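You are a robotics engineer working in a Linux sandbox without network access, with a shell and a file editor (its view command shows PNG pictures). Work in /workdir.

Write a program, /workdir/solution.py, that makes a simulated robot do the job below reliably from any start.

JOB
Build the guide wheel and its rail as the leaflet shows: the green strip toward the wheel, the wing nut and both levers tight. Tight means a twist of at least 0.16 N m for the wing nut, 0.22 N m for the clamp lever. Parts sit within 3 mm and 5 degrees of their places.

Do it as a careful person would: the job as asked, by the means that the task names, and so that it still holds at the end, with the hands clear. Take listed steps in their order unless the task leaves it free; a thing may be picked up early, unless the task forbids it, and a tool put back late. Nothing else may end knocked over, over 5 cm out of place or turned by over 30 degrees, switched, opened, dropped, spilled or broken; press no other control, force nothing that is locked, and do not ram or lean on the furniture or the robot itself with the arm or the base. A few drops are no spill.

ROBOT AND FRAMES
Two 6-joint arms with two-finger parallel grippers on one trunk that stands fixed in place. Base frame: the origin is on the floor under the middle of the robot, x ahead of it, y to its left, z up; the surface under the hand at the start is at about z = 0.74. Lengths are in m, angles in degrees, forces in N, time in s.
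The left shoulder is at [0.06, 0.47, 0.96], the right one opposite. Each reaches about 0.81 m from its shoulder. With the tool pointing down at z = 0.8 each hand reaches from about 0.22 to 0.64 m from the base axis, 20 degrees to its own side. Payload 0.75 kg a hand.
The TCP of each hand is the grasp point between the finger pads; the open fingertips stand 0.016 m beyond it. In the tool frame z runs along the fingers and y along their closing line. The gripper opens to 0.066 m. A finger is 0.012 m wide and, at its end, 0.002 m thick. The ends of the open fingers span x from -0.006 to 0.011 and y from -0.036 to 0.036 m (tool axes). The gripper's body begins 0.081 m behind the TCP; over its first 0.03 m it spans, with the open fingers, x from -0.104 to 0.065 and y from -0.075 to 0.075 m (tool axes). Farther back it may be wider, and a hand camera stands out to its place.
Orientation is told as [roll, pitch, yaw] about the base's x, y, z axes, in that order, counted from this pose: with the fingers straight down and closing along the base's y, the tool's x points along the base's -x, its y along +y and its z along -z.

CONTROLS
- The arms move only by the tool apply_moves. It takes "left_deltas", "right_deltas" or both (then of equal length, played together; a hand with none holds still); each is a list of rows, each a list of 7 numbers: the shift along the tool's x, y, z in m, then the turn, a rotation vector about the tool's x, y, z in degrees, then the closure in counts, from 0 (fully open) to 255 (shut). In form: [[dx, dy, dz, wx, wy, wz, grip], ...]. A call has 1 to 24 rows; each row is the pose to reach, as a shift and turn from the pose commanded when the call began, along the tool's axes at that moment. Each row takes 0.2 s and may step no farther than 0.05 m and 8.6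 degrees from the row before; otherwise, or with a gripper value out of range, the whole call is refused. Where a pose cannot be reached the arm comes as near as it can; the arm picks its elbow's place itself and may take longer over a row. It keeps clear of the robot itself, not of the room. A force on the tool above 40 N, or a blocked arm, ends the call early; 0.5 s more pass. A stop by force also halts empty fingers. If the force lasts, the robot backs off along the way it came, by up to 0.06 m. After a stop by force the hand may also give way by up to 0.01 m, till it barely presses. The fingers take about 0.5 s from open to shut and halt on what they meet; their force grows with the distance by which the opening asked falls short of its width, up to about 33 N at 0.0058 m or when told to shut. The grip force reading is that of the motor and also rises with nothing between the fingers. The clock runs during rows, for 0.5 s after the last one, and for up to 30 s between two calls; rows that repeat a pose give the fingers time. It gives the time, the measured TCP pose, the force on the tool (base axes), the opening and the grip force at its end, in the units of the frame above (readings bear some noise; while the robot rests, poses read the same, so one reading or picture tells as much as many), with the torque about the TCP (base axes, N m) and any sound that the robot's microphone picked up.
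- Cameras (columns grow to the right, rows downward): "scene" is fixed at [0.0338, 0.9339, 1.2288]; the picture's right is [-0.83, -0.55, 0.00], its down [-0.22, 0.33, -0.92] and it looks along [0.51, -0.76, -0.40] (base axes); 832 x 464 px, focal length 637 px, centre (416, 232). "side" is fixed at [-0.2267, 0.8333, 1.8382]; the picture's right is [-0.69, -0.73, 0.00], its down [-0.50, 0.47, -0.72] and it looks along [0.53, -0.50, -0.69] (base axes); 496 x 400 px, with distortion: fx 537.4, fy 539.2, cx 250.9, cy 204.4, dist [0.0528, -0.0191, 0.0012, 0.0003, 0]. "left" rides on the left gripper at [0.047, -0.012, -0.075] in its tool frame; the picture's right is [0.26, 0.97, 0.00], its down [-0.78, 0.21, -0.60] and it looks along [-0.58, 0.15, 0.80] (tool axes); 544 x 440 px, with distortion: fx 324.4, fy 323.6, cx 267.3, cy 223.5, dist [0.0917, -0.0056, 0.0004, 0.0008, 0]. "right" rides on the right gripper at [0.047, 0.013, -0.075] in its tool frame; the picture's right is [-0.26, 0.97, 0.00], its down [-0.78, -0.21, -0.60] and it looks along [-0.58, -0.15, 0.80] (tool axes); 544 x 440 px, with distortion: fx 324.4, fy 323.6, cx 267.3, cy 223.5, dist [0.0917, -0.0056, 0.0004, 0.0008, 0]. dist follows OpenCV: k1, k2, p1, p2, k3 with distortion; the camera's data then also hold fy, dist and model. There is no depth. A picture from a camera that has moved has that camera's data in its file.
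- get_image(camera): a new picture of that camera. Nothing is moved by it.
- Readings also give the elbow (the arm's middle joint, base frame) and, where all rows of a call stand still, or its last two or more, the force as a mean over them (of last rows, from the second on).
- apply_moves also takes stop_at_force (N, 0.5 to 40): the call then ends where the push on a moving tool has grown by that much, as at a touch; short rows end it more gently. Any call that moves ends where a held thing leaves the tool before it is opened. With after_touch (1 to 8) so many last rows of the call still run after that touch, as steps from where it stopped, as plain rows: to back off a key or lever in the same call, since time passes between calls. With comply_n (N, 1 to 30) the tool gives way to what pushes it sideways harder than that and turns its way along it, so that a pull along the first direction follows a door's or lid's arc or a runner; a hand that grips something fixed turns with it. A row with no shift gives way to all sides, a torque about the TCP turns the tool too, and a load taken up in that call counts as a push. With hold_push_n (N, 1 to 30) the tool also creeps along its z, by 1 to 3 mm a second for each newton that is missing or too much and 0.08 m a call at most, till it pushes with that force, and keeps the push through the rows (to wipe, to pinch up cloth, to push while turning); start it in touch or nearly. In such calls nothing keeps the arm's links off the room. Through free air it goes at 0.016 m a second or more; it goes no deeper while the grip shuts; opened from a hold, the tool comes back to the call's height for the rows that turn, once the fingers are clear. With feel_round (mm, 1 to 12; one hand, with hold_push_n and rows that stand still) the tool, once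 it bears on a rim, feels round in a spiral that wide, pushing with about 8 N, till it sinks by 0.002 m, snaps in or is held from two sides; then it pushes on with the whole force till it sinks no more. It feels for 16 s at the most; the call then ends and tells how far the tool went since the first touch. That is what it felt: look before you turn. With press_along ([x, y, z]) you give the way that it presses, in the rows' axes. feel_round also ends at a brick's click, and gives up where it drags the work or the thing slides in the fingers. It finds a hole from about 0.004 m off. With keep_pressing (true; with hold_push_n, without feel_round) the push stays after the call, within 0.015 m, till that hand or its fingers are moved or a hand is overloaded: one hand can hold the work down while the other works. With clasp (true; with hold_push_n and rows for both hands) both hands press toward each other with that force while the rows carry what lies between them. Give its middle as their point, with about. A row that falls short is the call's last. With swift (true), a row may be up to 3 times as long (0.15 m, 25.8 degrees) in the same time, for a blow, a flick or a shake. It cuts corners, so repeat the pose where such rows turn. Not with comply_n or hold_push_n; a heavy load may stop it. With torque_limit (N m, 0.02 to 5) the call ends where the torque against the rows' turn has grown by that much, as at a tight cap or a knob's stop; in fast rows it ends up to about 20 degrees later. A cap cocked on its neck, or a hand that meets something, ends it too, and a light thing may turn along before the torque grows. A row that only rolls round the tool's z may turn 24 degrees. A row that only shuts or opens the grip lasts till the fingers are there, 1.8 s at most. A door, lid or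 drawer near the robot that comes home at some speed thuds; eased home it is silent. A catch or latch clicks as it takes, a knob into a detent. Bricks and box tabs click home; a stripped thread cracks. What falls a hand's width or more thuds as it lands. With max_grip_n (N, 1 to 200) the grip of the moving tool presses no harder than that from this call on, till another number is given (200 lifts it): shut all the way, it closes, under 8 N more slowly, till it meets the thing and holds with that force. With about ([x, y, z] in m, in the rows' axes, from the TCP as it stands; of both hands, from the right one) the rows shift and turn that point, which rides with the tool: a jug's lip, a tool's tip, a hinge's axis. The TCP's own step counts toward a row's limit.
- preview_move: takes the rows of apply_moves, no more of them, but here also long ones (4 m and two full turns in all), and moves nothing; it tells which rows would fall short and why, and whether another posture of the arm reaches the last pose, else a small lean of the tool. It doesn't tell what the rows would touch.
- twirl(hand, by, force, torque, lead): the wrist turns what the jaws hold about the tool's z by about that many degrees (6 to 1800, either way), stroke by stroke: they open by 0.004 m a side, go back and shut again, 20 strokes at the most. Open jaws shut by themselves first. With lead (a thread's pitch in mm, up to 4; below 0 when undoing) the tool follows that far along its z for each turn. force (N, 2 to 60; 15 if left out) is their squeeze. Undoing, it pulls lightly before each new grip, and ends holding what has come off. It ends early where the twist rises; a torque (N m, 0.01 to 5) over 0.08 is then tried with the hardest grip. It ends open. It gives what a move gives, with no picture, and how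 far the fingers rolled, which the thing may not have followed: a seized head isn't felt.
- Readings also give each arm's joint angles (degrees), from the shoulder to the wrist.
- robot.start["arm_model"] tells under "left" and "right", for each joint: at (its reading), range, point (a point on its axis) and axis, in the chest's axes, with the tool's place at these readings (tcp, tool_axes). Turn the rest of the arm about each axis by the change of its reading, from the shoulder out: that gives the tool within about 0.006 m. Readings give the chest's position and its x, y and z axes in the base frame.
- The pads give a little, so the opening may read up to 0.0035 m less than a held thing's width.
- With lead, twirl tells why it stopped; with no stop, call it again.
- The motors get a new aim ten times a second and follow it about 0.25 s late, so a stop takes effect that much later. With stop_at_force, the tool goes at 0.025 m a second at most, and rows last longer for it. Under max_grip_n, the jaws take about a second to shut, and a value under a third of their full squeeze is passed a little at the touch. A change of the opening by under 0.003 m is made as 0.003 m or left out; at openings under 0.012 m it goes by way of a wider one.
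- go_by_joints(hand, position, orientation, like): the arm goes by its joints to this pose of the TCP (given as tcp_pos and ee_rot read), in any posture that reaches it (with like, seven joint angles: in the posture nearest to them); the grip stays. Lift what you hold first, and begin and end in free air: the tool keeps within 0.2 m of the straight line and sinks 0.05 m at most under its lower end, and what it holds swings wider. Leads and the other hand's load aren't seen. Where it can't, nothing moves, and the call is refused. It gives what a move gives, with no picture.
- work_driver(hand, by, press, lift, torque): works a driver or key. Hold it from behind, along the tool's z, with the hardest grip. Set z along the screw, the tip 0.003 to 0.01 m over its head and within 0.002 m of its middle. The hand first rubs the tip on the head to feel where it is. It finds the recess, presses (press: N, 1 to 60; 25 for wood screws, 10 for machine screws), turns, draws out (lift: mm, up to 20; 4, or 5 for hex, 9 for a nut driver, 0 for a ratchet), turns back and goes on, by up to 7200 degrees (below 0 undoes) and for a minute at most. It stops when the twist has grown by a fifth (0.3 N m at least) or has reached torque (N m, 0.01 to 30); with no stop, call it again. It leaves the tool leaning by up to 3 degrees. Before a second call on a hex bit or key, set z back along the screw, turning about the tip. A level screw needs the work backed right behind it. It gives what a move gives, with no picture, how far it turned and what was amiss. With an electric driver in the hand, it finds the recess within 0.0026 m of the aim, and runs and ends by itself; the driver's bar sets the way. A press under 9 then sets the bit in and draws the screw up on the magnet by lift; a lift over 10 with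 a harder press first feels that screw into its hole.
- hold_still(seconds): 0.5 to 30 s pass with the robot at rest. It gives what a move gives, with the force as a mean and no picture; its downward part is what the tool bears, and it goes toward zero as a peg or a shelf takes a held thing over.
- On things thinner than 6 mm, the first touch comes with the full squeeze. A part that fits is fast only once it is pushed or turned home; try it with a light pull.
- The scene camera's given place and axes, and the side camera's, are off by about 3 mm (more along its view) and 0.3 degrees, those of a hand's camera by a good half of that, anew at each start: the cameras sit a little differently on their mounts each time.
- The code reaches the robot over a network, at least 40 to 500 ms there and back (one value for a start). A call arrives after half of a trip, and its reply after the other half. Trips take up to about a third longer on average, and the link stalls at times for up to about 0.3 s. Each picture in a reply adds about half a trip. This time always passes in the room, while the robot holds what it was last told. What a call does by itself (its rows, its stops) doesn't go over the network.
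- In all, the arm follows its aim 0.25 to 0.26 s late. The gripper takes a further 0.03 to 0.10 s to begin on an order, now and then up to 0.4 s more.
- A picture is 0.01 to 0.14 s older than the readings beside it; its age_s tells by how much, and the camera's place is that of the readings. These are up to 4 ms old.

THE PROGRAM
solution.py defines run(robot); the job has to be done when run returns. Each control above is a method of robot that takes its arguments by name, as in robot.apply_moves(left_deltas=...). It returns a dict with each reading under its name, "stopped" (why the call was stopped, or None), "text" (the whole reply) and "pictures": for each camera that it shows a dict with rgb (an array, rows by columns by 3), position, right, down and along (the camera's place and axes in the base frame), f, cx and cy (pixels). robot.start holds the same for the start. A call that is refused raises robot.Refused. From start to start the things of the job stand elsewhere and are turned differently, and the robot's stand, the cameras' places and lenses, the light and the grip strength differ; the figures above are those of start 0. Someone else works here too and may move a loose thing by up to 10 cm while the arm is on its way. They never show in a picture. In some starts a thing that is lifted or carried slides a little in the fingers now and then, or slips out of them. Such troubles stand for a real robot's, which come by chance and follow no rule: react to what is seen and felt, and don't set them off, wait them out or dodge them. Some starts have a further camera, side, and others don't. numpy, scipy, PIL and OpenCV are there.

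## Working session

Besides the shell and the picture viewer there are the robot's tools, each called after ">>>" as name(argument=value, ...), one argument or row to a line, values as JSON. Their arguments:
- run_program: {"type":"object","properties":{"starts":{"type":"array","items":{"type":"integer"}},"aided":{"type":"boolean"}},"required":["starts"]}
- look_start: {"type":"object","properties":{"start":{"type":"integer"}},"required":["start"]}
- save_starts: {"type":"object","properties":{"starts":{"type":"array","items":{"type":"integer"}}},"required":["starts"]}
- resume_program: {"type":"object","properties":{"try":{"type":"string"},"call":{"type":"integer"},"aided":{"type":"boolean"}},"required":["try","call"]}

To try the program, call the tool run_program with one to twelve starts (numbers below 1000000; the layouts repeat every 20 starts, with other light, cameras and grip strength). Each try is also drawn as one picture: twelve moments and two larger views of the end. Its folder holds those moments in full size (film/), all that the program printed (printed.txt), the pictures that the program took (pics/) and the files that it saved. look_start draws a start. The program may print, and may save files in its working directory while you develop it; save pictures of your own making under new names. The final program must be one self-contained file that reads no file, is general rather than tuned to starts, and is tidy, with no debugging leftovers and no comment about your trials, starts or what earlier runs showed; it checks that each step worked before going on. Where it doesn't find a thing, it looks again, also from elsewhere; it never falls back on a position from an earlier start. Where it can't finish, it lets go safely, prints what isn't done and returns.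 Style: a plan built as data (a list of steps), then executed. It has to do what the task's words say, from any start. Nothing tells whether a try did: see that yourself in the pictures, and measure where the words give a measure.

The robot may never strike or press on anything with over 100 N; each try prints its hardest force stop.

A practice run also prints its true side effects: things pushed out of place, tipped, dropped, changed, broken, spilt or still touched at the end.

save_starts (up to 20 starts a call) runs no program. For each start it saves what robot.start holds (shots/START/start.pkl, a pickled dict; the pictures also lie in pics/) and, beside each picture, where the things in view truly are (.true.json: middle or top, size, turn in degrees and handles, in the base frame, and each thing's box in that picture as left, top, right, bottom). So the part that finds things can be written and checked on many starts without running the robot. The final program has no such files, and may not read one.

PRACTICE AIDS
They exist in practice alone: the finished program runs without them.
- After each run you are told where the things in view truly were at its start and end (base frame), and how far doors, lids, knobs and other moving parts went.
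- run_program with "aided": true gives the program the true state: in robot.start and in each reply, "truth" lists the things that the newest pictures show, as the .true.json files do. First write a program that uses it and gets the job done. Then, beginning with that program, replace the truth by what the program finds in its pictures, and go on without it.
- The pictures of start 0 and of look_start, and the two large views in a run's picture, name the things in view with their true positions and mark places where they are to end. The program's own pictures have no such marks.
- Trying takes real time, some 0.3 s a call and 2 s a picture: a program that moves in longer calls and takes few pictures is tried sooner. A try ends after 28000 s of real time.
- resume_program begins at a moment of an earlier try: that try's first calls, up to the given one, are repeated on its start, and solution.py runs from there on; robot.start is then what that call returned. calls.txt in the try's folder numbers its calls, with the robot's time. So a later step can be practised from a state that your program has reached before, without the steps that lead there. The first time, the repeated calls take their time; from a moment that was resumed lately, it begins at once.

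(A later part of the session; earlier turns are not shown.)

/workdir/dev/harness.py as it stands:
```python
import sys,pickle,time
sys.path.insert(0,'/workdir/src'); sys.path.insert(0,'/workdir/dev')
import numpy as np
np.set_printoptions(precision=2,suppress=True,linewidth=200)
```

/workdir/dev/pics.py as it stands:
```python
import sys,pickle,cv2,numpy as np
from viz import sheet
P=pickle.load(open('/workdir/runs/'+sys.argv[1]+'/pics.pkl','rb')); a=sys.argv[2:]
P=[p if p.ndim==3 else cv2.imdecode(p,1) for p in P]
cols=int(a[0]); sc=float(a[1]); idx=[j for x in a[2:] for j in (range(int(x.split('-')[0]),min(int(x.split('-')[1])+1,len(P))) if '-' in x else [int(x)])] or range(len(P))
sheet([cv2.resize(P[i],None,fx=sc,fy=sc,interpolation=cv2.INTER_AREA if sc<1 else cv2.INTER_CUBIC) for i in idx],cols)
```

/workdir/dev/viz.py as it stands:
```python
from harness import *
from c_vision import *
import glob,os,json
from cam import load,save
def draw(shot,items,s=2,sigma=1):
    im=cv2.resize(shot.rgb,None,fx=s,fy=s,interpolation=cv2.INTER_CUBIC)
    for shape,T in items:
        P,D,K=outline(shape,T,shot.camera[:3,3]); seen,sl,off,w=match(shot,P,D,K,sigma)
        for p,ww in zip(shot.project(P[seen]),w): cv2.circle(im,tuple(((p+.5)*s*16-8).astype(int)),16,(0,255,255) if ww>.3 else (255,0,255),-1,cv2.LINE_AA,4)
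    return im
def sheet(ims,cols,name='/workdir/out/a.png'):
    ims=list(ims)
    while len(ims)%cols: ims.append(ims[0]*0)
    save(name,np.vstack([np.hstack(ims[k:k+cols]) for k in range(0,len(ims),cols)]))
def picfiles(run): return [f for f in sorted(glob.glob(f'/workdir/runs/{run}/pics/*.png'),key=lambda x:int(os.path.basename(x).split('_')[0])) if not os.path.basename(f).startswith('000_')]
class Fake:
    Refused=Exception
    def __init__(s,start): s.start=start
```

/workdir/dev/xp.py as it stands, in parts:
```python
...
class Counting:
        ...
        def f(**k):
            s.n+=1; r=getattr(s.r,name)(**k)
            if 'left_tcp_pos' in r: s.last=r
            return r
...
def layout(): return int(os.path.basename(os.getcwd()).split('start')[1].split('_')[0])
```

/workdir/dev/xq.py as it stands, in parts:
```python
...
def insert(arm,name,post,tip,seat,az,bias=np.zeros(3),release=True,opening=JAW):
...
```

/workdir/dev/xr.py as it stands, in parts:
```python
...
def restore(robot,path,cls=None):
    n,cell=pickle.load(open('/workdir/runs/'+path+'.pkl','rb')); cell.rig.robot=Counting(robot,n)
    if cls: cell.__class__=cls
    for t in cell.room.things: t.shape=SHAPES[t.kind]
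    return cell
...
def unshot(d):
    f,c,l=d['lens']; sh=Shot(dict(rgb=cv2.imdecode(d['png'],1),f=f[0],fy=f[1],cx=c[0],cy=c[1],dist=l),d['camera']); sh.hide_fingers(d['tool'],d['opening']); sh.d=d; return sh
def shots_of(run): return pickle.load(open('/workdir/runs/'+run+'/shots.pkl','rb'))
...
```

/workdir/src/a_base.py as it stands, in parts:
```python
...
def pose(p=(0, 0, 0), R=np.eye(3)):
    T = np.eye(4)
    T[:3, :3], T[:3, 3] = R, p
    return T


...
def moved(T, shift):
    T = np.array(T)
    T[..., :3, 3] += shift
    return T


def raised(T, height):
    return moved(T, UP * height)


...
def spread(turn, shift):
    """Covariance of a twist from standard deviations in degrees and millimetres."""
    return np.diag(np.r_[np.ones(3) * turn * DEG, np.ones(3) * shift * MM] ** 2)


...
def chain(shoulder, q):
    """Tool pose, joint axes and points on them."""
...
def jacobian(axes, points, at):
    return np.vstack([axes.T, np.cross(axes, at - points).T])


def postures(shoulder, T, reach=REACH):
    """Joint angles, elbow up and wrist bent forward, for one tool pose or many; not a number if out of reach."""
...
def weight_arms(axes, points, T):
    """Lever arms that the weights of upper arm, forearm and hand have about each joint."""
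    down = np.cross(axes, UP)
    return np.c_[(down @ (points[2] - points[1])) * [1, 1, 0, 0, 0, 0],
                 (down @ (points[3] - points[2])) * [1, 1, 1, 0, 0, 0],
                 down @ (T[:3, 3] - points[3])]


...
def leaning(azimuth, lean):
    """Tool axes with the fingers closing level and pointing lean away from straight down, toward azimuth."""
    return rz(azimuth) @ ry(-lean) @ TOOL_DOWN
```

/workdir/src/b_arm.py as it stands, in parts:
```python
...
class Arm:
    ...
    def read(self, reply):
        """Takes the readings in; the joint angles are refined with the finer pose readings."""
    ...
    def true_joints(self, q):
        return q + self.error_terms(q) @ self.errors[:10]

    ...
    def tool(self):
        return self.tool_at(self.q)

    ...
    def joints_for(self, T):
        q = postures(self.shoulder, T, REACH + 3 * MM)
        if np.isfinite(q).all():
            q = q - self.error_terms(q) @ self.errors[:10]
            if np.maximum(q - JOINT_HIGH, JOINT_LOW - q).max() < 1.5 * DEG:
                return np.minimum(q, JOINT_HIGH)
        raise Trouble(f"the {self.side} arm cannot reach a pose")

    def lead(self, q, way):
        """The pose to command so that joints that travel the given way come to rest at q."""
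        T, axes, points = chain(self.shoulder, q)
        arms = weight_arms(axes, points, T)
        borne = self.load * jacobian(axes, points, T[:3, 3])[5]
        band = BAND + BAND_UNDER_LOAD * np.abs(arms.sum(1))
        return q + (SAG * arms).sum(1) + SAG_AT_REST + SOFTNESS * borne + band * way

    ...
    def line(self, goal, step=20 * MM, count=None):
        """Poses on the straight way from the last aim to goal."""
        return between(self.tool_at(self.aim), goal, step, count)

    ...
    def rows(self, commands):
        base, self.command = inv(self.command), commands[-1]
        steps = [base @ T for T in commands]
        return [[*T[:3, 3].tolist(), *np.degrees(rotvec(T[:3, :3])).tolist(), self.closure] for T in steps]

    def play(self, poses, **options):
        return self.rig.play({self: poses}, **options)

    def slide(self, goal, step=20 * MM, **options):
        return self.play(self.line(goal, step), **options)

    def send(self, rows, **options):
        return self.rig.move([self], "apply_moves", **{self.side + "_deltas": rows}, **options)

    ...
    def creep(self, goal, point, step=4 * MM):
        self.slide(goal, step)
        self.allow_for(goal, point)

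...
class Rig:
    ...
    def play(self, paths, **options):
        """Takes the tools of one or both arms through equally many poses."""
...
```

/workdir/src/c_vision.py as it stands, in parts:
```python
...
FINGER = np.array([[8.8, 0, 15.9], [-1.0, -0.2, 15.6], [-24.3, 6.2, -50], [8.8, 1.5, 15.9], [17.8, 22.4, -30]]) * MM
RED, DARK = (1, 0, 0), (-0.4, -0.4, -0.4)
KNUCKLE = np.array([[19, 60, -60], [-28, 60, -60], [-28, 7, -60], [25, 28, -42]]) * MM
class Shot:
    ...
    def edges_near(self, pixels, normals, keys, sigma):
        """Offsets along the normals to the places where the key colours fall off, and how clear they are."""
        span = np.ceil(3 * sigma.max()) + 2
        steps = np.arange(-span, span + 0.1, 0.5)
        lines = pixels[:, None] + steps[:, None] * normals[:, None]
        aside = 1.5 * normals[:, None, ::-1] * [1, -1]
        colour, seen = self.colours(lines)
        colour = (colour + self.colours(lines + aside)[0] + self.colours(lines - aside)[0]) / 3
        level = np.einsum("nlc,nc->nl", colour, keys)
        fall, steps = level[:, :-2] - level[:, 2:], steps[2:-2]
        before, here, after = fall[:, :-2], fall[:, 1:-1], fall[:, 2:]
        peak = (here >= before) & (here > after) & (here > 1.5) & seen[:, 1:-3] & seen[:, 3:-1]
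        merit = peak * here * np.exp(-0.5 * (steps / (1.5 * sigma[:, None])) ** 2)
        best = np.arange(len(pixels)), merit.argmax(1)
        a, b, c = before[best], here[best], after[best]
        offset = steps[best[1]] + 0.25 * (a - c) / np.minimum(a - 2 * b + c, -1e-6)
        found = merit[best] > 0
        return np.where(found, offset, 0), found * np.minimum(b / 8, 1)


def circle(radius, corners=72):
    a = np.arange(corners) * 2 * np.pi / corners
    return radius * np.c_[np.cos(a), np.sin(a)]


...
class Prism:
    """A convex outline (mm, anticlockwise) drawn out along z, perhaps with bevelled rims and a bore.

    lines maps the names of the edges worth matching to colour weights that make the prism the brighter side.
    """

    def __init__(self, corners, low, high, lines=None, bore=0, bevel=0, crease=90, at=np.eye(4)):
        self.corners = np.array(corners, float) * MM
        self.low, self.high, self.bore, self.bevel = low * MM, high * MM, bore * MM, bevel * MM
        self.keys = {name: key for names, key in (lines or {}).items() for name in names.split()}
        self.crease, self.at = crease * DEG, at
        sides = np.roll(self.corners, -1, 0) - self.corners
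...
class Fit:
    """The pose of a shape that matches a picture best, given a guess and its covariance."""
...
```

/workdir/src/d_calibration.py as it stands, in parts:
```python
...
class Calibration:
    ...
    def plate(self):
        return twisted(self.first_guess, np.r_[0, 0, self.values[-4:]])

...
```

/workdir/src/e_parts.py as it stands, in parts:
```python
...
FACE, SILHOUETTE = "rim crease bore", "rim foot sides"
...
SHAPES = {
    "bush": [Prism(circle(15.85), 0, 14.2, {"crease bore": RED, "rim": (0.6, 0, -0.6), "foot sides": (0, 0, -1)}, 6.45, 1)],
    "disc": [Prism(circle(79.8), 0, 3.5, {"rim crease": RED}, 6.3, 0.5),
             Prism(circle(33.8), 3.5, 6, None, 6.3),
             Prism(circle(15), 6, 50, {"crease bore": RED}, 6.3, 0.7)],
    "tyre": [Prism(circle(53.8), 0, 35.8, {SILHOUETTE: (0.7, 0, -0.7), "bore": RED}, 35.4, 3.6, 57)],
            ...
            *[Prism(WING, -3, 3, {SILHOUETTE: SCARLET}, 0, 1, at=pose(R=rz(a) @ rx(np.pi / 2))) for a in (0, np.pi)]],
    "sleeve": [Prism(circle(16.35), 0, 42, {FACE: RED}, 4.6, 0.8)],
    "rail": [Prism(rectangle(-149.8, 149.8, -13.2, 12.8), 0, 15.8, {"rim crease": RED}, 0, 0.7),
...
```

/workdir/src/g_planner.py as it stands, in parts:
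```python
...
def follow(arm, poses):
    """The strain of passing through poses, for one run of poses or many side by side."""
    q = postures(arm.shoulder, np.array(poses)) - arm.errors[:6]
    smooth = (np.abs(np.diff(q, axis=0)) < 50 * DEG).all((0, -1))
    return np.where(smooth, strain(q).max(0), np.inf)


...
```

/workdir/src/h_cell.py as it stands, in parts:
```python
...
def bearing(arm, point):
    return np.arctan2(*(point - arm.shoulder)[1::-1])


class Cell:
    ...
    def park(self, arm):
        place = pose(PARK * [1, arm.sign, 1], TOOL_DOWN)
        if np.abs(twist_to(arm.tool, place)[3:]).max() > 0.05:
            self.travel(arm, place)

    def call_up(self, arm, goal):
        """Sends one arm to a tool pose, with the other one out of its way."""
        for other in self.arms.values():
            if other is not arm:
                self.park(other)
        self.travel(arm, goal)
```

```bash
cd /workdir; cat > solution.py <<'E'
import sys; sys.path.insert(0,'/workdir/dev')
from xr import *
def band(a):
    T,axes,points=chain(a.shoulder,a.q); return BAND+BAND_UNDER_LOAD*np.abs(weight_arms(axes,points,T).sum(1))
def nudge(a,change,k=1.7,n=2):
    way=np.sign(change); c0=postures(a.shoulder,a.command,.6058); c=c0+change+k*band(a)*way*(way!=a.way); a.way=np.where(way!=0,way,a.way)
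    a.send(a.rows([chain(a.shoulder,c0+(c-c0)*(i+1)/n)[0] for i in range(n)])); a.aim=a.q.copy()
def landing(a,level):
    T,axes,points=chain(a.shoulder,a.true_joints(a.q)); at=T[:3,3]; J=jacobian(axes,points,at)[3:]; drop=J[:,1]/J[2,1]
    return at+drop*(level-at[2]),(np.eye(3)-np.outer(drop,UP))@J,J
def run(robot):
    cell=restore(robot,'018_start%d/cal'%layout()); rng=np.random.default_rng(1); cell.park(cell.arms['right']); E=[]
    for side in ('left','right'):
        a=cell.arms[side]
        for k in range(6):
            while 1:
                P=np.array([rng.uniform(.43,.66),rng.uniform(-.1,.15)*a.sign,rng.uniform(.88,.92)])
                T=pose(P,leaning(bearing(a,P)+rng.uniform(-60,60)*DEG,rng.uniform(20,55)*DEG))
                if follow(a,[T,raised(T,.03),raised(T,-.01)])<2.5 and np.hypot(*(P-cell.room.plate[:3,3])[:2])>.05: break
            err=lambda g:np.linalg.norm(a.tool[:3,3]-g[:3,3])*1e3
            cell.call_up(a,raised(T,.022)); g=raised(T,4*MM); a.slide(g,6*MM); o=[err(g)]
            for i in range(3):
                d=a.joints_for(g)-a.q; nudge(a,d*(abs(d)*SWEEP>.25*MM)); o.append(err(g))
            p=[]
            for rpt in range(2):
                tg=P+(rng.uniform(-1.5e-3,1.5e-3,3)*[1,1,0] if rpt else 0); es=[]
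                for i in range(7):
                    L,JL,J=landing(a,P[2]); e=(tg-L)[:2]; es.append(np.linalg.norm(e)*1e3)
                    if es[-1]<.25: break
                    w=np.array([.3,0,0,.5,1,0]); d=w*np.linalg.pinv(JL[:2]*w).dot(e); d*=abs(d)*np.linalg.norm(JL,axis=0)>.08*MM; nudge(a,d)
                z=a.tool[2,3]-P[2]; nudge(a,SHOULDER*(-(z+2*MM)/J[2,1]),2,3); e=np.linalg.norm((tg-landing(a,P[2])[0])[:2])*1e3; z2=a.tool[2,3]-P[2]
                nudge(a,SHOULDER*((4*MM-z2)/J[2,1]),2,3)
                p.append('%s land %.2f z %.1f %.1f %.1f'%(np.round(es,1),e,z*1e3,z2*1e3,(a.tool[2,3]-P[2])*1e3)); E.append((e,len(es)-1))
            print(side[0],np.round(o,1),*p,sep=' | ')
    print(np.mean(E,0))
E
```

```text
(no output)
```

>>> resume_program(
  try="018_start0",
  call=53,
)

```text
start 0: the program ran to its end; ended at 444 s after 260 calls; force stops 0; side effects: none; picture: runs/027_start0/film.png
truly, at the start (base frame, m): bronze bush middle [0.598, -0.293, 0.747], turned 45.0 degrees; wheel disc middle [0.427, 0.284, 0.765], turned -8.0 degrees; wheel tyre middle [0.697, 0.314, 0.758], turned 126.0 degrees; wheel hub middle [0.612, 0.506, 0.759], turned -145.0 degrees; ball bearing middle [0.457, -0.197, 0.748], turned 131.0 degrees; black spacer middle [0.392, 0.447, 0.746], turned 92.0 degrees; guide rail middle [0.414, -0.01, 0.748], turned -72.0 degrees; post sleeve middle [0.727, -0.249, 0.761], turned 106.0 degrees; post sleeve middle [0.608, -0.159, 0.761], turned -164.0 degrees; wing nut middle [0.474, 0.481, 0.752], turned 76.0 degrees; clamp lever middle [0.533, -0.444, 0.752], turned 165.0 degrees; clamp lever middle [0.693, -0.415, 0.752], turned -139.0 degrees
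truly, at the end (base frame, m): bronze bush middle [0.598, -0.293, 0.747], turned 45.0 degrees; wheel disc middle [0.427, 0.284, 0.765], turned -8.0 degrees; wheel tyre middle [0.697, 0.314, 0.758], turned 126.0 degrees; wheel hub middle [0.612, 0.506, 0.759], turned -145.0 degrees; ball bearing middle [0.457, -0.197, 0.748], turned 131.0 degrees; black spacer middle [0.392, 0.447, 0.746], turned 92.0 degrees; guide rail middle [0.414, -0.01, 0.748], turned -72.0 degrees; post sleeve middle [0.727, -0.249, 0.761], turned 106.0 degrees; post sleeve middle [0.608, -0.159, 0.761], turned -164.0 degrees; wing nut middle [0.474, 0.481, 0.752], turned 76.0 degrees; clamp lever middle [0.533, -0.444, 0.752], turned 165.0 degrees; clamp lever middle [0.693, -0.415, 0.752], turned -139.0 degrees; leaflet middle [0.916, -0.014, 0.873], turned -90.0 degrees
l | [2.  3.2 4.3 1.6] | [1.4 2.9 1.2 1.  1.4 0.1] land 2.81 z -1.6 -2.4 0.5 | [2.  1.5 1.2 0.9 1.2 0.3 0.3] land 1.68 z 6.4 -4.1 2.5
l | [1.7 2.8 3.1 3.4] | [0.9 2.5 0.8 0.6 1.8 1.5 1.9] land 1.69 z 2.9 -7.7 5.9 | [3.  1.3 0.8 1.4 1.6 0.8 1. ] land 1.23 z 10.4 -6.5 -1.1
l | [3.2 1.3 1.6 1.4] | [0.8 1.2 1.7 0.8 1.7 1.5 1.3] land 1.21 z 3.6 0.7 3.1 | [1.4 0.9 1.1 0.8 0.5 1.  0.8] land 0.76 z 7.7 -3.1 0.3
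l | [1.2 1.1 1.4 0.7] | [0.4 0.9 1.2 0.9 1.  1.7 0.8] land 1.22 z 7.4 -4.4 0.8 | [2.7 2.4 2.  0.8 0.6 1.1 0.3] land 0.94 z 4.4 -3.1 3.3
l | [0.6 2.5 2.  1.3] | [0.5 0.2] land 0.92 z 5.6 -2.7 3.1 | [2.6 0.7 0.7 0.8 1.3 0.7 0.1] land 1.51 z 4.3 -3.2 1.9
l | [1.1 1.8 0.7 1.2] | [0.9 0.7 1.2 0.7 0.4 0.7 0.3] land 2.16 z 2.2 1.9 4.0 | [0.4 0.4 0.7 0.6 0.6 0.5 0.6] land 0.70 z 13.6 -11.2 0.6
r | [1.2 1.7 0.5 1.4] | [0.2] land 1.77 z 5.2 -5.5 7.7 | [3.  0.8 1.7 1.2 0.2] land 2.48 z 10.5 -5.3 4.3
r | [0.7 2.2 1.2 1.2] | [0.6 0.4 0.5 0.5 0.4 0.5 0.5] land 0.57 z 4.7 -2.1 1.5 | [2.4 1.5 1.1 1.8 1.  1.9 1.5] land 1.78 z 2.9 -2.7 1.8
r | [1.  4.3 0.9 1.8] | [0.9 1.1 0.3 1.  1.  0.4 0.4] land 0.57 z 7.5 -0.2 -1.1 | [0.9 1.3 0.6 0.4 1.  0.7 0.5] land 0.94 z 2.0 -3.2 4.0
r | [1.4 3.2 1.6 2.6] | [1.5 0.6 0. ] land 1.68 z 5.7 -10.3 6.7 | [1.5 1.5 1.8 1.3 1.2 0.8 2.3] land 2.19 z 8.6 -9.8 8.9
r | [1.8 1.2 0.8 0.4] | [0.3 0.2] land 2.10 z 2.4 -7.9 1.6 | [0.8 0.4 1.  0.8 0.5 1.1 0.2] land 1.70 z 12.3 -11.3 7.4
r | [3.2 0.9 2.8 0.8] | [0.7 0.5 0.7 0.8 0.9 1.4 0.7] land 1.20 z 8.2 -5.7 3.8 | [0.9 1.3 1.2 2.1 1.4 2.7 1.4] land 1.25 z 8.9 -3.3 2.3
[1.46 5.04]
```

```bash
cd /workdir; cat runs/027_start0/printed.txt
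```

```text
l | [2.  3.2 4.3 1.6] | [1.4 2.9 1.2 1.  1.4 0.1] land 2.81 z -1.6 -2.4 0.5 | [2.  1.5 1.2 0.9 1.2 0.3 0.3] land 1.68 z 6.4 -4.1 2.5
l | [1.7 2.8 3.1 3.4] | [0.9 2.5 0.8 0.6 1.8 1.5 1.9] land 1.69 z 2.9 -7.7 5.9 | [3.  1.3 0.8 1.4 1.6 0.8 1. ] land 1.23 z 10.4 -6.5 -1.1
l | [3.2 1.3 1.6 1.4] | [0.8 1.2 1.7 0.8 1.7 1.5 1.3] land 1.21 z 3.6 0.7 3.1 | [1.4 0.9 1.1 0.8 0.5 1.  0.8] land 0.76 z 7.7 -3.1 0.3
l | [1.2 1.1 1.4 0.7] | [0.4 0.9 1.2 0.9 1.  1.7 0.8] land 1.22 z 7.4 -4.4 0.8 | [2.7 2.4 2.  0.8 0.6 1.1 0.3] land 0.94 z 4.4 -3.1 3.3
l | [0.6 2.5 2.  1.3] | [0.5 0.2] land 0.92 z 5.6 -2.7 3.1 | [2.6 0.7 0.7 0.8 1.3 0.7 0.1] land 1.51 z 4.3 -3.2 1.9
l | [1.1 1.8 0.7 1.2] | [0.9 0.7 1.2 0.7 0.4 0.7 0.3] land 2.16 z 2.2 1.9 4.0 | [0.4 0.4 0.7 0.6 0.6 0.5 0.6] land 0.70 z 13.6 -11.2 0.6
r | [1.2 1.7 0.5 1.4] | [0.2] land 1.77 z 5.2 -5.5 7.7 | [3.  0.8 1.7 1.2 0.2] land 2.48 z 10.5 -5.3 4.3
r | [0.7 2.2 1.2 1.2] | [0.6 0.4 0.5 0.5 0.4 0.5 0.5] land 0.57 z 4.7 -2.1 1.5 | [2.4 1.5 1.1 1.8 1.  1.9 1.5] land 1.78 z 2.9 -2.7 1.8
r | [1.  4.3 0.9 1.8] | [0.9 1.1 0.3 1.  1.  0.4 0.4] land 0.57 z 7.5 -0.2 -1.1 | [0.9 1.3 0.6 0.4 1.  0.7 0.5] land 0.94 z 2.0 -3.2 4.0
r | [1.4 3.2 1.6 2.6] | [1.5 0.6 0. ] land 1.68 z 5.7 -10.3 6.7 | [1.5 1.5 1.8 1.3 1.2 0.8 2.3] land 2.19 z 8.6 -9.8 8.9
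r | [1.8 1.2 0.8 0.4] | [0.3 0.2] land 2.10 z 2.4 -7.9 1.6 | [0.8 0.4 1.  0.8 0.5 1.1 0.2] land 1.70 z 12.3 -11.3 7.4
r | [3.2 0.9 2.8 0.8] | [0.7 0.5 0.7 0.8 0.9 1.4 0.7] land 1.20 z 8.2 -5.7 3.8 | [0.9 1.3 1.2 2.1 1.4 2.7 1.4] land 1.25 z 8.9 -3.3 2.3
[1.46 5.04]
```

```bash
cd /workdir; cat > solution.py <<'E'
import sys; sys.path.insert(0,'/workdir/dev')
from xr import *
def run(robot):
    cell=restore(robot,'018_start%d/cal'%layout()); cell.park(cell.arms['right']); a=cell.arms['left']
    P=np.array([.6,.1,.93]); T=pose(P,leaning(bearing(a,P)+10*DEG,35*DEG)); cell.call_up(a,raised(T,.02)); a.slide(T,5*MM); print(a.q/DEG)
    c=postures(a.shoulder,a.command,.6058); q0=a.q.copy(); c0=c.copy(); D=[]
    def step(j,d,n=2):
        c[j]+=d*DEG; a.send(a.rows([chain(a.shoulder,c)[0]]*n)); D.append((j,(c-c0)/DEG,(a.q-q0)/DEG,a.force))
    for i in range(3): step(0,0)
    for j,d in ((0,.1),(4,.2),(1,.3),(2,.3)):
        for s in [1]*4+[-1]*8+[1]*4: step(j,s*d)
    for j,cc,q,F in D: print(j,'%5.2f'%cc[j],q,F)
E
```

```text
(no output)
```

>>> resume_program(
  try="018_start0",
  call=53,
)

```text
start 0: the program ran to its end; ended at 176 s after 71 calls; force stops 0; side effects: none; picture: runs/028_start0/film.png
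truly, at the start (base frame, m): bronze bush middle [0.598, -0.293, 0.747], turned 45.0 degrees; wheel disc middle [0.427, 0.284, 0.765], turned -8.0 degrees; wheel tyre middle [0.697, 0.314, 0.758], turned 126.0 degrees; wheel hub middle [0.612, 0.506, 0.759], turned -145.0 degrees; ball bearing middle [0.457, -0.197, 0.748], turned 131.0 degrees; black spacer middle [0.392, 0.447, 0.746], turned 92.0 degrees; guide rail middle [0.414, -0.01, 0.748], turned -72.0 degrees; post sleeve middle [0.727, -0.249, 0.761], turned 106.0 degrees; post sleeve middle [0.608, -0.159, 0.761], turned -164.0 degrees; wing nut middle [0.474, 0.481, 0.752], turned 76.0 degrees; clamp lever middle [0.533, -0.444, 0.752], turned 165.0 degrees; clamp lever middle [0.693, -0.415, 0.752], turned -139.0 degrees
truly, at the end (base frame, m): bronze bush middle [0.598, -0.293, 0.747], turned 45.0 degrees; wheel disc middle [0.427, 0.284, 0.765], turned -8.0 degrees; wheel tyre middle [0.697, 0.314, 0.758], turned 126.0 degrees; wheel hub middle [0.612, 0.506, 0.759], turned -145.0 degrees; ball bearing middle [0.457, -0.197, 0.748], turned 131.0 degrees; black spacer middle [0.392, 0.447, 0.746], turned 92.0 degrees; guide rail middle [0.414, -0.01, 0.748], turned -72.0 degrees; post sleeve middle [0.727, -0.249, 0.761], turned 106.0 degrees; post sleeve middle [0.608, -0.159, 0.761], turned -164.0 degrees; wing nut middle [0.474, 0.481, 0.752], turned 76.0 degrees; clamp lever middle [0.533, -0.444, 0.752], turned 165.0 degrees; clamp lever middle [0.693, -0.415, 0.752], turned -139.0 degrees; leaflet middle [0.916, -0.014, 0.873], turned -90.0 degrees
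.7  -1.3]
4 -0.40 [ 0.06  0.58 -0.08  0.16 -0.14  0.  ] [-2.4  2.4  2.2]
4 -0.60 [ 0.06  0.59 -0.02  0.15 -0.24  0.1 ] [-1.6  1.7  1.5]
4 -0.80 [ 0.06  0.57 -0.11  0.15 -0.24  0.08] [-13.3  11.7  -0.7]
4 -0.60 [ 0.06  0.6  -0.16  0.15 -0.2   0.08] [-12.4  10.   -0.7]
4 -0.40 [ 0.06  0.61 -0.19  0.17 -0.16  0.01] [-0.8  0.9  2.5]
4 -0.20 [ 0.04  0.7  -0.12  0.24 -0.26 -0.02] [ 6.6 -4.8  2.8]
4  0.00 [ 0.06  0.68 -0.06 -0.22  0.16  0.1 ] [-12.3   9.1  -2.4]
1  0.30 [ 0.05  0.75 -0.07 -0.14  0.26  0.1 ] [-11.9   9.1  -0.3]
1  0.60 [ 0.01  0.86 -0.08  0.09  0.06 -0.13] [-1.9  2.3  3.2]
1  0.90 [ 0.04  1.22 -0.06  0.37  0.14 -0.29] [-2.9  2.5  2.9]
1  1.20 [ 0.02  1.44 -0.08 -0.19 -0.04  0.19] [-5.4  5.7  1.2]
1  0.90 [ 0.01  1.63 -0.14  0.07  0.15  0.08] [ 6.8 -3.9  2.6]
1  0.60 [ 0.    1.6  -0.05  0.09  0.16  0.09] [-3.5  3.5 -1.9]
1  0.30 [-0.    1.63 -0.13  0.08  0.18  0.07] [10.6 -9.1  0.4]
1  0.00 [-0.    1.61 -0.06  0.18  0.15 -0.21] [ 13.1 -10.1  -0.7]
1 -0.30 [ 0.    1.51  0.2   0.25  0.25 -0.21] [-1.3  1.5 -5.8]
1 -0.60 [ 0.    1.45 -0.09 -0.14  0.15  0.38] [ 16.5 -14.1  -1.9]
1 -0.90 [-0.01  1.07  0.04 -0.12  0.07  0.39] [ 19.1 -14.7  -1. ]
1 -1.20 [-0.02  1.03  0.05 -0.12  0.09  0.39] [ 8.7 -6.5 -5.8]
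1 -0.90 [-0.01  1.02 -0.01 -0.12  0.16  0.39] [ 15.9 -12.7  -1.7]
1 -0.60 [-0.01  0.98  0.37 -0.22 -0.12  0.38] [ 4.7 -3.3 -4.8]
1 -0.30 [-0.01  0.97  0.34 -0.34  0.07  0.47] [ 2.7 -3.5 -1. ]
1  0.00 [ 0.    0.95  0.32 -0.03  0.09  0.36] [-1.3  1.7 -0.2]
2  0.30 [-0.01  0.92  0.2  -0.09  0.39  0.47] [-11.3   8.4  -3. ]
2  0.60 [ 0.03  0.96  0.25 -0.14  0.17  0.49] [ 8.3 -6.5  2.2]
2  0.90 [ 0.02  1.    0.59 -0.14 -0.03  0.5 ] [ 7.5 -6.   0. ]
2  1.20 [ 0.01  0.98  1.34 -0.04 -0.14  0.49] [10.4 -8.1  1.5]
2  0.90 [ 0.02  0.97  1.37 -0.04 -0.11  0.49] [-8.   5.7 -2.7]
2  0.60 [ 0.02  0.97  0.53 -0.22  0.38  0.31] [ 2.9 -1.9  1.7]
2  0.30 [ 0.04  0.95  0.26 -0.    0.41  0.3 ] [-4.3  3.5  0.7]
2  0.00 [ 0.01  0.83 -0.23 -0.19  0.57  0.38] [-11.6   8.6  -2.3]
2 -0.30 [ 0.01  0.9  -0.33 -0.31  0.57  0.38] [-5.9  4.1 -0.4]
2 -0.60 [ 0.01  0.9  -0.36 -0.09  0.57  0.36] [-6.3  4.9 -2.8]
2 -0.90 [ 0.    0.83 -0.67 -0.09  0.37  0.38] [-0.3  0.3  0. ]
2 -1.20 [-0.    0.83 -1.08 -0.19  0.46  0.37] [-10.    7.1  -2.9]
2 -0.90 [ 0.01  0.91 -0.76 -0.28  0.07  0.38] [10.9 -9.1  1.3]
2 -0.60 [ 0.02  0.85 -0.49 -0.29 -0.08  0.46] [ 8.7 -6.9  0.3]
2 -0.30 [ 0.    0.83 -0.08 -0.3   0.27  0.65] [-2.7  2.  -2.5]
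2  0.00 [ 0.04  0.94  0.16 -0.34  0.11  0.66] [10.4 -9.9  1.4]
```

```bash
cd /workdir; head -30 runs/028_start0/printed.txt
```

```text
[-37.52  41.94 -32.4   10.01  42.82 -19.4 ]
0  0.00 [ 0.    0.01  0.06  0.   -0.03 -0.  ] [ 1.8 -0.2  4.4]
0  0.00 [-0.    0.03  0.09 -0.01 -0.02 -0.  ] [ 1.6 -0.5  4.1]
0  0.00 [-0.    0.04  0.12 -0.01 -0.02  0.02] [0.6 0.3 2.6]
0  0.10 [ 0.01  0.04  0.39  0.01 -0.15  0.01] [ 1.6 -1.8  4. ]
0  0.20 [ 0.08  0.1   0.49 -0.02 -0.33  0.09] [ 4.3 -2.8  4.3]
0  0.30 [ 0.25  0.07  0.52 -0.12 -0.35  0.32] [-4.   1.9  2.5]
0  0.40 [ 0.23  0.11  0.5   0.31 -0.32 -0.23] [-6.   4.   1.7]
0  0.30 [ 0.22  0.12  0.51  0.4  -0.33 -0.32] [-3.5  3.9  1.4]
0  0.20 [ 0.22  0.12  0.59 -0.11 -0.32  0.25] [-12.7  10.4  -1.3]
0  0.10 [ 0.22  0.14  0.54 -0.   -0.14  0.18] [-7.8  6.8 -1.4]
0  0.00 [ 0.19  0.22  0.44  0.07 -0.13  0.06] [-3.7  3.8  0.5]
0 -0.10 [ 0.07  0.24  0.39  0.17 -0.04 -0.1 ] [-11.2   9.2  -0.7]
0 -0.20 [-0.01  0.26  0.36  0.22 -0.02 -0.2 ] [-11.6   9.7  -1.1]
0 -0.30 [-0.16  0.27  0.31  0.19  0.16  0.08] [-8.6  6.9 -0.4]
0 -0.40 [-0.27  0.28  0.3   0.22  0.18  0.07] [-12.2   9.5  -1.1]
0 -0.30 [-0.27  0.29  0.29  0.21  0.17  0.07] [-6.6  5.9  1. ]
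0 -0.20 [-0.27  0.3   0.28  0.13  0.18  0.21] [-13.4   9.8  -2.1]
0 -0.10 [-0.1   0.46 -0.02 -0.08  0.24  0.58] [-7.2  5.5  1.3]
0  0.00 [-0.06  0.47 -0.02 -0.13  0.22  0.6 ] [-6.8  3.9  0.9]
4  0.20 [-0.04  0.47 -0.03 -0.14  0.22  0.67] [-5.6  3.8  0.5]
4  0.40 [ 0.02  0.47  0.   -0.3   0.45  0.6 ] [-9.5  8.6  0.1]
4  0.60 [ 0.05  0.55 -0.11 -0.34  0.48  0.5 ] [ 1.7 -1.3  2.3]
4  0.80 [ 0.05  0.56 -0.08 -0.35  0.5   0.5 ] [ 5.5 -3.5  2.8]
4  0.60 [ 0.06  0.54 -0.04 -0.34  0.47  0.5 ] [ 2.9 -3.1  2.4]
4  0.40 [ 0.07  0.55 -0.02 -0.34  0.48  0.38] [-4.6  2.7 -0.1]
4  0.20 [ 0.06  0.55 -0.01 -0.34  0.47  0.41] [-4.4  3.5  0.6]
4  0.00 [ 0.06  0.55 -0.01 -0.32  0.47  0.4 ] [-0.8  0.6  1.3]
4 -0.20 [ 0.06  0.55 -0.01 -0.34  0.47  0.41] [-12.8  10.7  -1.3]
4 -0.40 [ 0.06  0.58 -0.08  0.16 -0.14  0.  ] [-2.4  2.4  2.2]
```

```bash
cd /workdir; sed -n 58,62p runs/028_start0/calls.txt | cut -c1-300; cat > solution.py <<'E'
import sys; sys.path.insert(0,'/workdir/dev')
from xr import *
def run(robot):
    cell=restore(robot,'018_start%d/cal'%layout()); cell.park(cell.arms['right']); a=cell.arms['left']
    P=np.array([.6,.1,.93]); T=pose(P,leaning(bearing(a,P)+10*DEG,35*DEG)); cell.call_up(a,raised(T,.02)); a.slide(T,5*MM)
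    q0=a.q.copy()
    def tau():
        T,ax,pt=chain(a.shoulder,a.q); return jacobian(ax,pt,T[:3,3]).T@np.r_[a.torque,a.force]
    for d,n in ((1e-6,2),(1e-4,2),(6e-4,2),(6e-4,8)):
        for i in range(6):
            a.send([[0,d*(-1)**i,0,0,0,0,0]]*n); print(d,n,(a.q-q0)/DEG,tau())
E
```

```text
58 92.3 s apply_moves
59 93.6 s apply_moves
60 94.8 s apply_moves
61 96.1 s apply_moves
62 97.4 s apply_moves
```

>>> resume_program(
  try="018_start0",
  call=53,
)

```text
start 0: the program ran to its end; ended at 129 s after 28 calls; force stops 0; side effects: none; picture: runs/029_start0/film.png
truly, at the start (base frame, m): bronze bush middle [0.598, -0.293, 0.747], turned 45.0 degrees; wheel disc middle [0.427, 0.284, 0.765], turned -8.0 degrees; wheel tyre middle [0.697, 0.314, 0.758], turned 126.0 degrees; wheel hub middle [0.612, 0.506, 0.759], turned -145.0 degrees; ball bearing middle [0.457, -0.197, 0.748], turned 131.0 degrees; black spacer middle [0.392, 0.447, 0.746], turned 92.0 degrees; guide rail middle [0.414, -0.01, 0.748], turned -72.0 degrees; post sleeve middle [0.727, -0.249, 0.761], turned 106.0 degrees; post sleeve middle [0.608, -0.159, 0.761], turned -164.0 degrees; wing nut middle [0.474, 0.481, 0.752], turned 76.0 degrees; clamp lever middle [0.533, -0.444, 0.752], turned 165.0 degrees; clamp lever middle [0.693, -0.415, 0.752], turned -139.0 degrees
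truly, at the end (base frame, m): bronze bush middle [0.598, -0.293, 0.747], turned 45.0 degrees; wheel disc middle [0.427, 0.284, 0.765], turned -8.0 degrees; wheel tyre middle [0.697, 0.314, 0.758], turned 126.0 degrees; wheel hub middle [0.612, 0.506, 0.759], turned -145.0 degrees; ball bearing middle [0.457, -0.197, 0.748], turned 131.0 degrees; black spacer middle [0.392, 0.447, 0.746], turned 92.0 degrees; guide rail middle [0.414, -0.01, 0.748], turned -72.0 degrees; post sleeve middle [0.727, -0.249, 0.761], turned 106.0 degrees; post sleeve middle [0.608, -0.159, 0.761], turned -164.0 degrees; wing nut middle [0.474, 0.481, 0.752], turned 76.0 degrees; clamp lever middle [0.533, -0.444, 0.752], turned 165.0 degrees; clamp lever middle [0.693, -0.415, 0.752], turned -139.0 degrees; leaflet middle [0.916, -0.014, 0.873], turned -90.0 degrees
1e-06 2 [ 0.01  0.04 -0.05 -0.08  0.04  0.02] [0.16 0.25 2.82 0.   2.   0.06]
1e-06 2 [ 0.01  0.04 -0.08 -0.07  0.09  0.02] [0.61 0.42 2.75 0.06 1.91 0.03]
1e-06 2 [ 0.01  0.05 -0.08 -0.07  0.09  0.02] [-0.09  0.68  2.95 -0.06  2.    0.05]
1e-06 2 [ 0.01  0.07 -0.11 -0.08  0.11  0.02] [0.54 0.35 2.67 0.06 1.91 0.03]
1e-06 2 [ 0.01  0.09 -0.14 -0.07  0.1   0.02] [-0.2   0.47  2.35 -0.06  1.6   0.06]
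1e-06 2 [ 0.01  0.17 -0.22 -0.08  0.12  0.03] [0.03 0.54 2.28 0.01 1.54 0.06]
0.0001 2 [ 0.03  0.17 -0.22 -0.08  0.11 -0.  ] [ 0.02 -1.64 -0.99  0.06 -0.13 -0.03]
0.0001 2 [ 0.03  0.18 -0.19 -0.07  0.11  0.03] [ 0.05 -1.24 -0.64  0.06 -0.    0.02]
0.0001 2 [ 0.03  0.2  -0.17 -0.08  0.09  0.02] [ 0.14 -1.48 -0.87  0.06 -0.12 -0.02]
0.0001 2 [ 0.03  0.21 -0.15 -0.11  0.11  0.09] [-0.37 -0.09  1.37 -0.06  1.03  0.03]
0.0001 2 [ 0.03  0.22 -0.16 -0.11  0.11  0.09] [ 0.62 -0.72 -0.26  0.13  0.04  0.  ]
0.0001 2 [ 0.04  0.25 -0.18 -0.11  0.12  0.1 ] [ 0.08 -0.09  0.17  0.02  0.17  0.01]
0.0006 2 [ 0.04  0.25 -0.18 -0.11  0.12  0.1 ] [ 0.05 -0.37  0.64  0.04  0.65  0.04]
0.0006 2 [ 0.04  0.25 -0.17 -0.11  0.12  0.1 ] [-0.08 -0.63 -0.11  0.01  0.07  0.02]
0.0006 2 [ 0.04  0.26 -0.16 -0.11  0.11  0.1 ] [-0.11 -0.8   0.11  0.05  0.4   0.06]
0.0006 2 [ 0.04  0.27 -0.15 -0.12  0.13  0.1 ] [-0.29 -0.66  0.27 -0.02  0.47  0.03]
0.0006 2 [ 0.06  0.26 -0.1  -0.18  0.1   0.12] [-0.03 -0.33  0.17  0.04  0.28  0.03]
0.0006 2 [ 0.06  0.27 -0.08 -0.18  0.1   0.12] [-0.43 -0.64  0.04 -0.04  0.27  0.04]
0.0006 8 [ 0.08  0.29 -0.09 -0.19  0.09  0.21] [-0.53 -0.44  1.23 -0.08  1.07  0.04]
0.0006 8 [ 0.1   0.31 -0.13 -0.26  0.1   0.24] [-0.15  0.1   1.2   0.01  0.88  0.06]
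0.0006 8 [ 0.11  0.33 -0.14 -0.25  0.08  0.24] [-0.67 -0.45  0.65 -0.11  0.61  0.02]
0.0006 8 [ 0.12  0.39 -0.21 -0.25  0.09  0.24] [-0.24  0.11  0.97 -0.04  0.68  0.04]
0.0006 8 [ 0.12  0.4  -0.19 -0.25  0.1   0.24] [ 0.69 -0.75 -0.35  0.21  0.04  0.05]
0.0006 8 [ 0.13  0.42 -0.19 -0.25  0.1   0.24] [-0.13 -0.74 -0.93  0.03 -0.48  0.03]
```

```bash
cd /workdir; cat > solution.py <<'E'
import sys; sys.path.insert(0,'/workdir/dev')
from xr import *
def commandsB(self, poses):
    path=[self.joints_for(moved(T,self.trim)) for T in poses]; out,last=[],getattr(self,'last',self.aim)
    for q in path:
        travel=q-last; self.way=np.where(np.abs(travel)>0.05*DEG,np.sign(travel),self.way)
        out.append(chain(self.shoulder,self.lead(q,self.way))[0]); last=q
    self.last=last; self.aim=self.joints_for(poses[-1]); return out
def run(robot):
    cell=restore(robot,'018_start%d/cal'%layout()); rng=np.random.default_rng(2); cell.park(cell.arms['right']); E=[]; A=Arm.commands; Z=np.zeros(3)
    for side in ('left','right'):
        a=cell.arms[side]
        for k in range(7):
            while 1:
                P=np.array([rng.uniform(.43,.66),rng.uniform(-.1,.15)*a.sign,rng.uniform(.88,.92)])
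                T=pose(P,leaning(bearing(a,P)+rng.uniform(-60,60)*DEG,rng.uniform(20,55)*DEG))
                if follow(a,[T,raised(T,.03),raised(T,-.01)])<2.5 and np.hypot(*(P-cell.room.plate[:3,3])[:2])>.05: break
            err=lambda g:(a.tool[:3,3]-g[:3,3])*1e3; o=[]; G=raised(T,-3*MM); H=raised(T,.022)
            for cm in (A,commandsB):
                Arm.commands=cm; cell.call_up(a,raised(H,.02)); a.last=a.aim; a.slide(H,10*MM)
                for h in (14,8,3): a.creep(raised(T,h*MM),Z)
                a.slide(G,3*MM); o.append(err(G))
            Arm.commands=A; cell.travel(a,H)
            for n in (2,2,2,8,8,8):
                a.slide(H,15*MM); a.play(a.line(G,count=n)); o.append(err(G)); a.trim=a.trim-(1 if len(o)==3 else .5)*o[-1]*MM
            E.append(o)
    print(np.sqrt((np.array(E)**2).mean(0)).T); print(np.sort(np.linalg.norm(np.array(E)[:,:,:2],axis=2),axis=0).T.round(1))
E
```

```text
(no output)
```

>>> resume_program(
  try="018_start0",
  call=53,
)

```text
start 0: the program ran to its end; ended at 616 s after 362 calls; force stops 0; side effects: none; picture: runs/030_start0/film.png
truly, at the start (base frame, m): bronze bush middle [0.598, -0.293, 0.747], turned 45.0 degrees; wheel disc middle [0.427, 0.284, 0.765], turned -8.0 degrees; wheel tyre middle [0.697, 0.314, 0.758], turned 126.0 degrees; wheel hub middle [0.612, 0.506, 0.759], turned -145.0 degrees; ball bearing middle [0.457, -0.197, 0.748], turned 131.0 degrees; black spacer middle [0.392, 0.447, 0.746], turned 92.0 degrees; guide rail middle [0.414, -0.01, 0.748], turned -72.0 degrees; post sleeve middle [0.727, -0.249, 0.761], turned 106.0 degrees; post sleeve middle [0.608, -0.159, 0.761], turned -164.0 degrees; wing nut middle [0.474, 0.481, 0.752], turned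 76.0 degrees; clamp lever middle [0.533, -0.444, 0.752], turned 165.0 degrees; clamp lever middle [0.693, -0.415, 0.752], turned -139.0 degrees
truly, at the end (base frame, m): bronze bush middle [0.598, -0.293, 0.747], turned 45.0 degrees; wheel disc middle [0.427, 0.284, 0.765], turned -8.0 degrees; wheel tyre middle [0.697, 0.314, 0.758], turned 126.0 degrees; wheel hub middle [0.612, 0.506, 0.759], turned -145.0 degrees; ball bearing middle [0.457, -0.197, 0.748], turned 131.0 degrees; black spacer middle [0.392, 0.447, 0.746], turned 92.0 degrees; guide rail middle [0.414, -0.01, 0.748], turned -72.0 degrees; post sleeve middle [0.727, -0.249, 0.761], turned 106.0 degrees; post sleeve middle [0.608, -0.159, 0.761], turned -164.0 degrees; wing nut middle [0.474, 0.481, 0.752], turned 76.0 degrees; clamp lever middle [0.533, -0.444, 0.752], turned 165.0 degrees; clamp lever middle [0.693, -0.415, 0.752], turned -139.0 degrees
[[0.58 0.63 0.79 1.25 0.99 1.44 1.02 0.71]
 [0.44 0.67 1.04 0.99 1.   0.97 1.07 0.8 ]
 [2.52 1.39 1.76 1.14 2.07 1.38 0.56 1.12]]
[[0.1 0.2 0.3 0.4 0.4 0.4 0.6 0.6 0.7 0.8 0.9 1.1 1.2 1.2]
 [0.2 0.3 0.4 0.4 0.4 0.6 0.6 0.7 0.9 0.9 1.2 1.2 1.7 1.7]
 [0.3 0.3 0.7 0.8 0.9 1.1 1.2 1.2 1.3 1.4 1.4 1.6 1.9 2.5]
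 [0.5 0.6 0.8 0.9 0.9 0.9 1.1 1.3 1.7 1.7 2.1 2.3 2.4 2.8]
 [0.1 0.4 0.4 0.6 0.7 0.7 0.7 0.8 1.2 1.6 1.7 2.  2.4 2.9]
 [0.2 0.6 0.6 0.8 1.2 1.4 1.5 1.6 1.7 2.  2.4 2.5 2.6 2.6]
 [0.5 0.7 0.9 1.  1.  1.1 1.1 1.1 1.3 1.6 1.7 1.9 2.  2.9]
 [0.2 0.2 0.3 0.5 0.5 0.6 0.9 1.  1.1 1.2 1.3 1.4 1.7 2. ]]
```

```bash
cd /workdir; python3 dev/pics.py 026_start0 3 0.9 2 3 6 7 8 9
```

```text
(no output)
```

View /workdir/out/a.png

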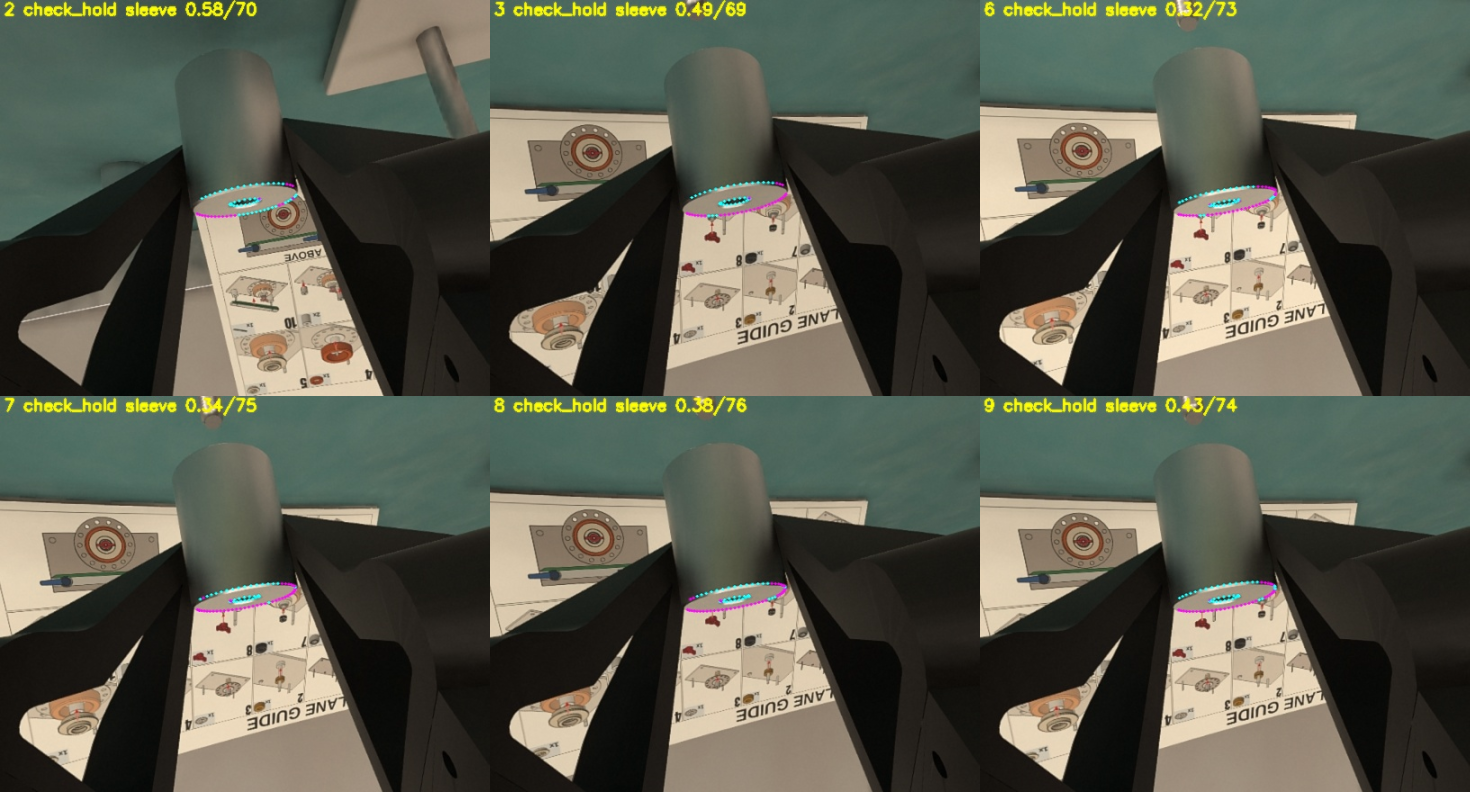

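```bash
cd /workdir; python3 - <<'E'
s=open('src/c_vision.py').read()
s=s.replace("RED, DARK = (1, 0, 0), (-0.4, -0.4, -0.4)","RED, DARK, ANY = (1, 0, 0), (-0.4, -0.4, -0.4), (0, 0, 0)")
s=s.replace("""        level = np.einsum("nlc,nc->nl", colour, keys)
        fall, steps = level[:, :-2] - level[:, 2:], steps[2:-2]
""","""        change, steps = colour[:, :-2] - colour[:, 2:], steps[2:-2]
        fall = np.where(keys.any(1)[:, None], np.einsum("nlc,nc->nl", change, keys), np.linalg.norm(change, axis=-1) - 1)
""")
s=s.replace("""to colour weights that make the prism the brighter side.""","""to colour weights that make the prism the brighter side, or to ANY.""")
open('src/c_vision.py','w').write(s)
s=open('src/e_parts.py').read()
s=s.replace("""Prism(circle(16.35), 0, 42, {FACE: RED}, 4.6, 0.8)""","""Prism(circle(16.35), 0, 42, {"crease bore": RED, SILHOUETTE: ANY}, 4.6, 0.8)""")
open('src/e_parts.py','w').write(s)
E
cat > dev/t1.py <<'E'
from xr import *
S=shots_of(sys.argv[1]); ims=[]
for d in S:
    sh=unshot(d); sh.quiet=1
    if d['thing']=='sleeve':
        ax=np.kron(np.eye(2),d['tool'][:3,:3]); f=Fit(sh,SHAPES['sleeve'],d['tool']@d['held'],ax@spread([3,4,3],[3,1.5,3])@ax.T,6); h=inv(d['tool'])@f.pose
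        print(d['n'],'%.2f/%d'%(f.score,f.count),h[:3,3]*1e3,h[:3,2]/DEG,np.sqrt(np.diag(f.covariance))[3:]*1e3); ims.append(draw(sh,[(SHAPES['sleeve'],f.pose)],2)[:520,300:800])
    elif d['who'][0]=='check_lying':
        T=min([t[1] for t in d['things'] if t[0]=='sleeve'],key=lambda T:np.linalg.norm(T[:3,3]-d['tool'][:3,3])); f=Fit(sh,SHAPES['sleeve'],T,spread([.3,.3,5],[4,4,1.5]),10)
        print('  lying',d['n'],'%.2f/%d'%(f.score,f.count),f.pose[:3,3]*1e3); ims.append(draw(sh,[(SHAPES['sleeve'],f.pose)],2)[:520,300:800])
sheet(ims[:8],4)
E
cd dev; python3 t1.py 026_start0
```

```text
68 0.74/117 [20.46  0.24 27.52] [-36.81  -0.19 -43.91] [0.14 0.07 0.07]
73 0.74/118 [20.94  0.18 27.27] [-36.89  -0.03 -43.84] [0.12 0.08 0.07]
80 0.69/118 [20.92  0.18 27.27] [-36.84  -0.08 -43.89] [0.13 0.08 0.07]
89 0.69/120 [21.46  0.16 26.65] [-38.34  -0.05 -42.57] [0.12 0.08 0.07]
98 0.72/121 [21.65  0.18 26.45] [-38.9   -0.09 -42.07] [0.12 0.08 0.06]
107 0.67/122 [21.9   0.15 26.12] [-39.45  -0.05 -41.55] [0.12 0.09 0.06]
116 0.74/122 [21.87  0.13 26.17] [-39.47  -0.04 -41.54] [0.12 0.08 0.05]
125 0.71/121 [21.37  0.24 26.65] [-38.42  -0.35 -42.51] [0.12 0.08 0.06]
```

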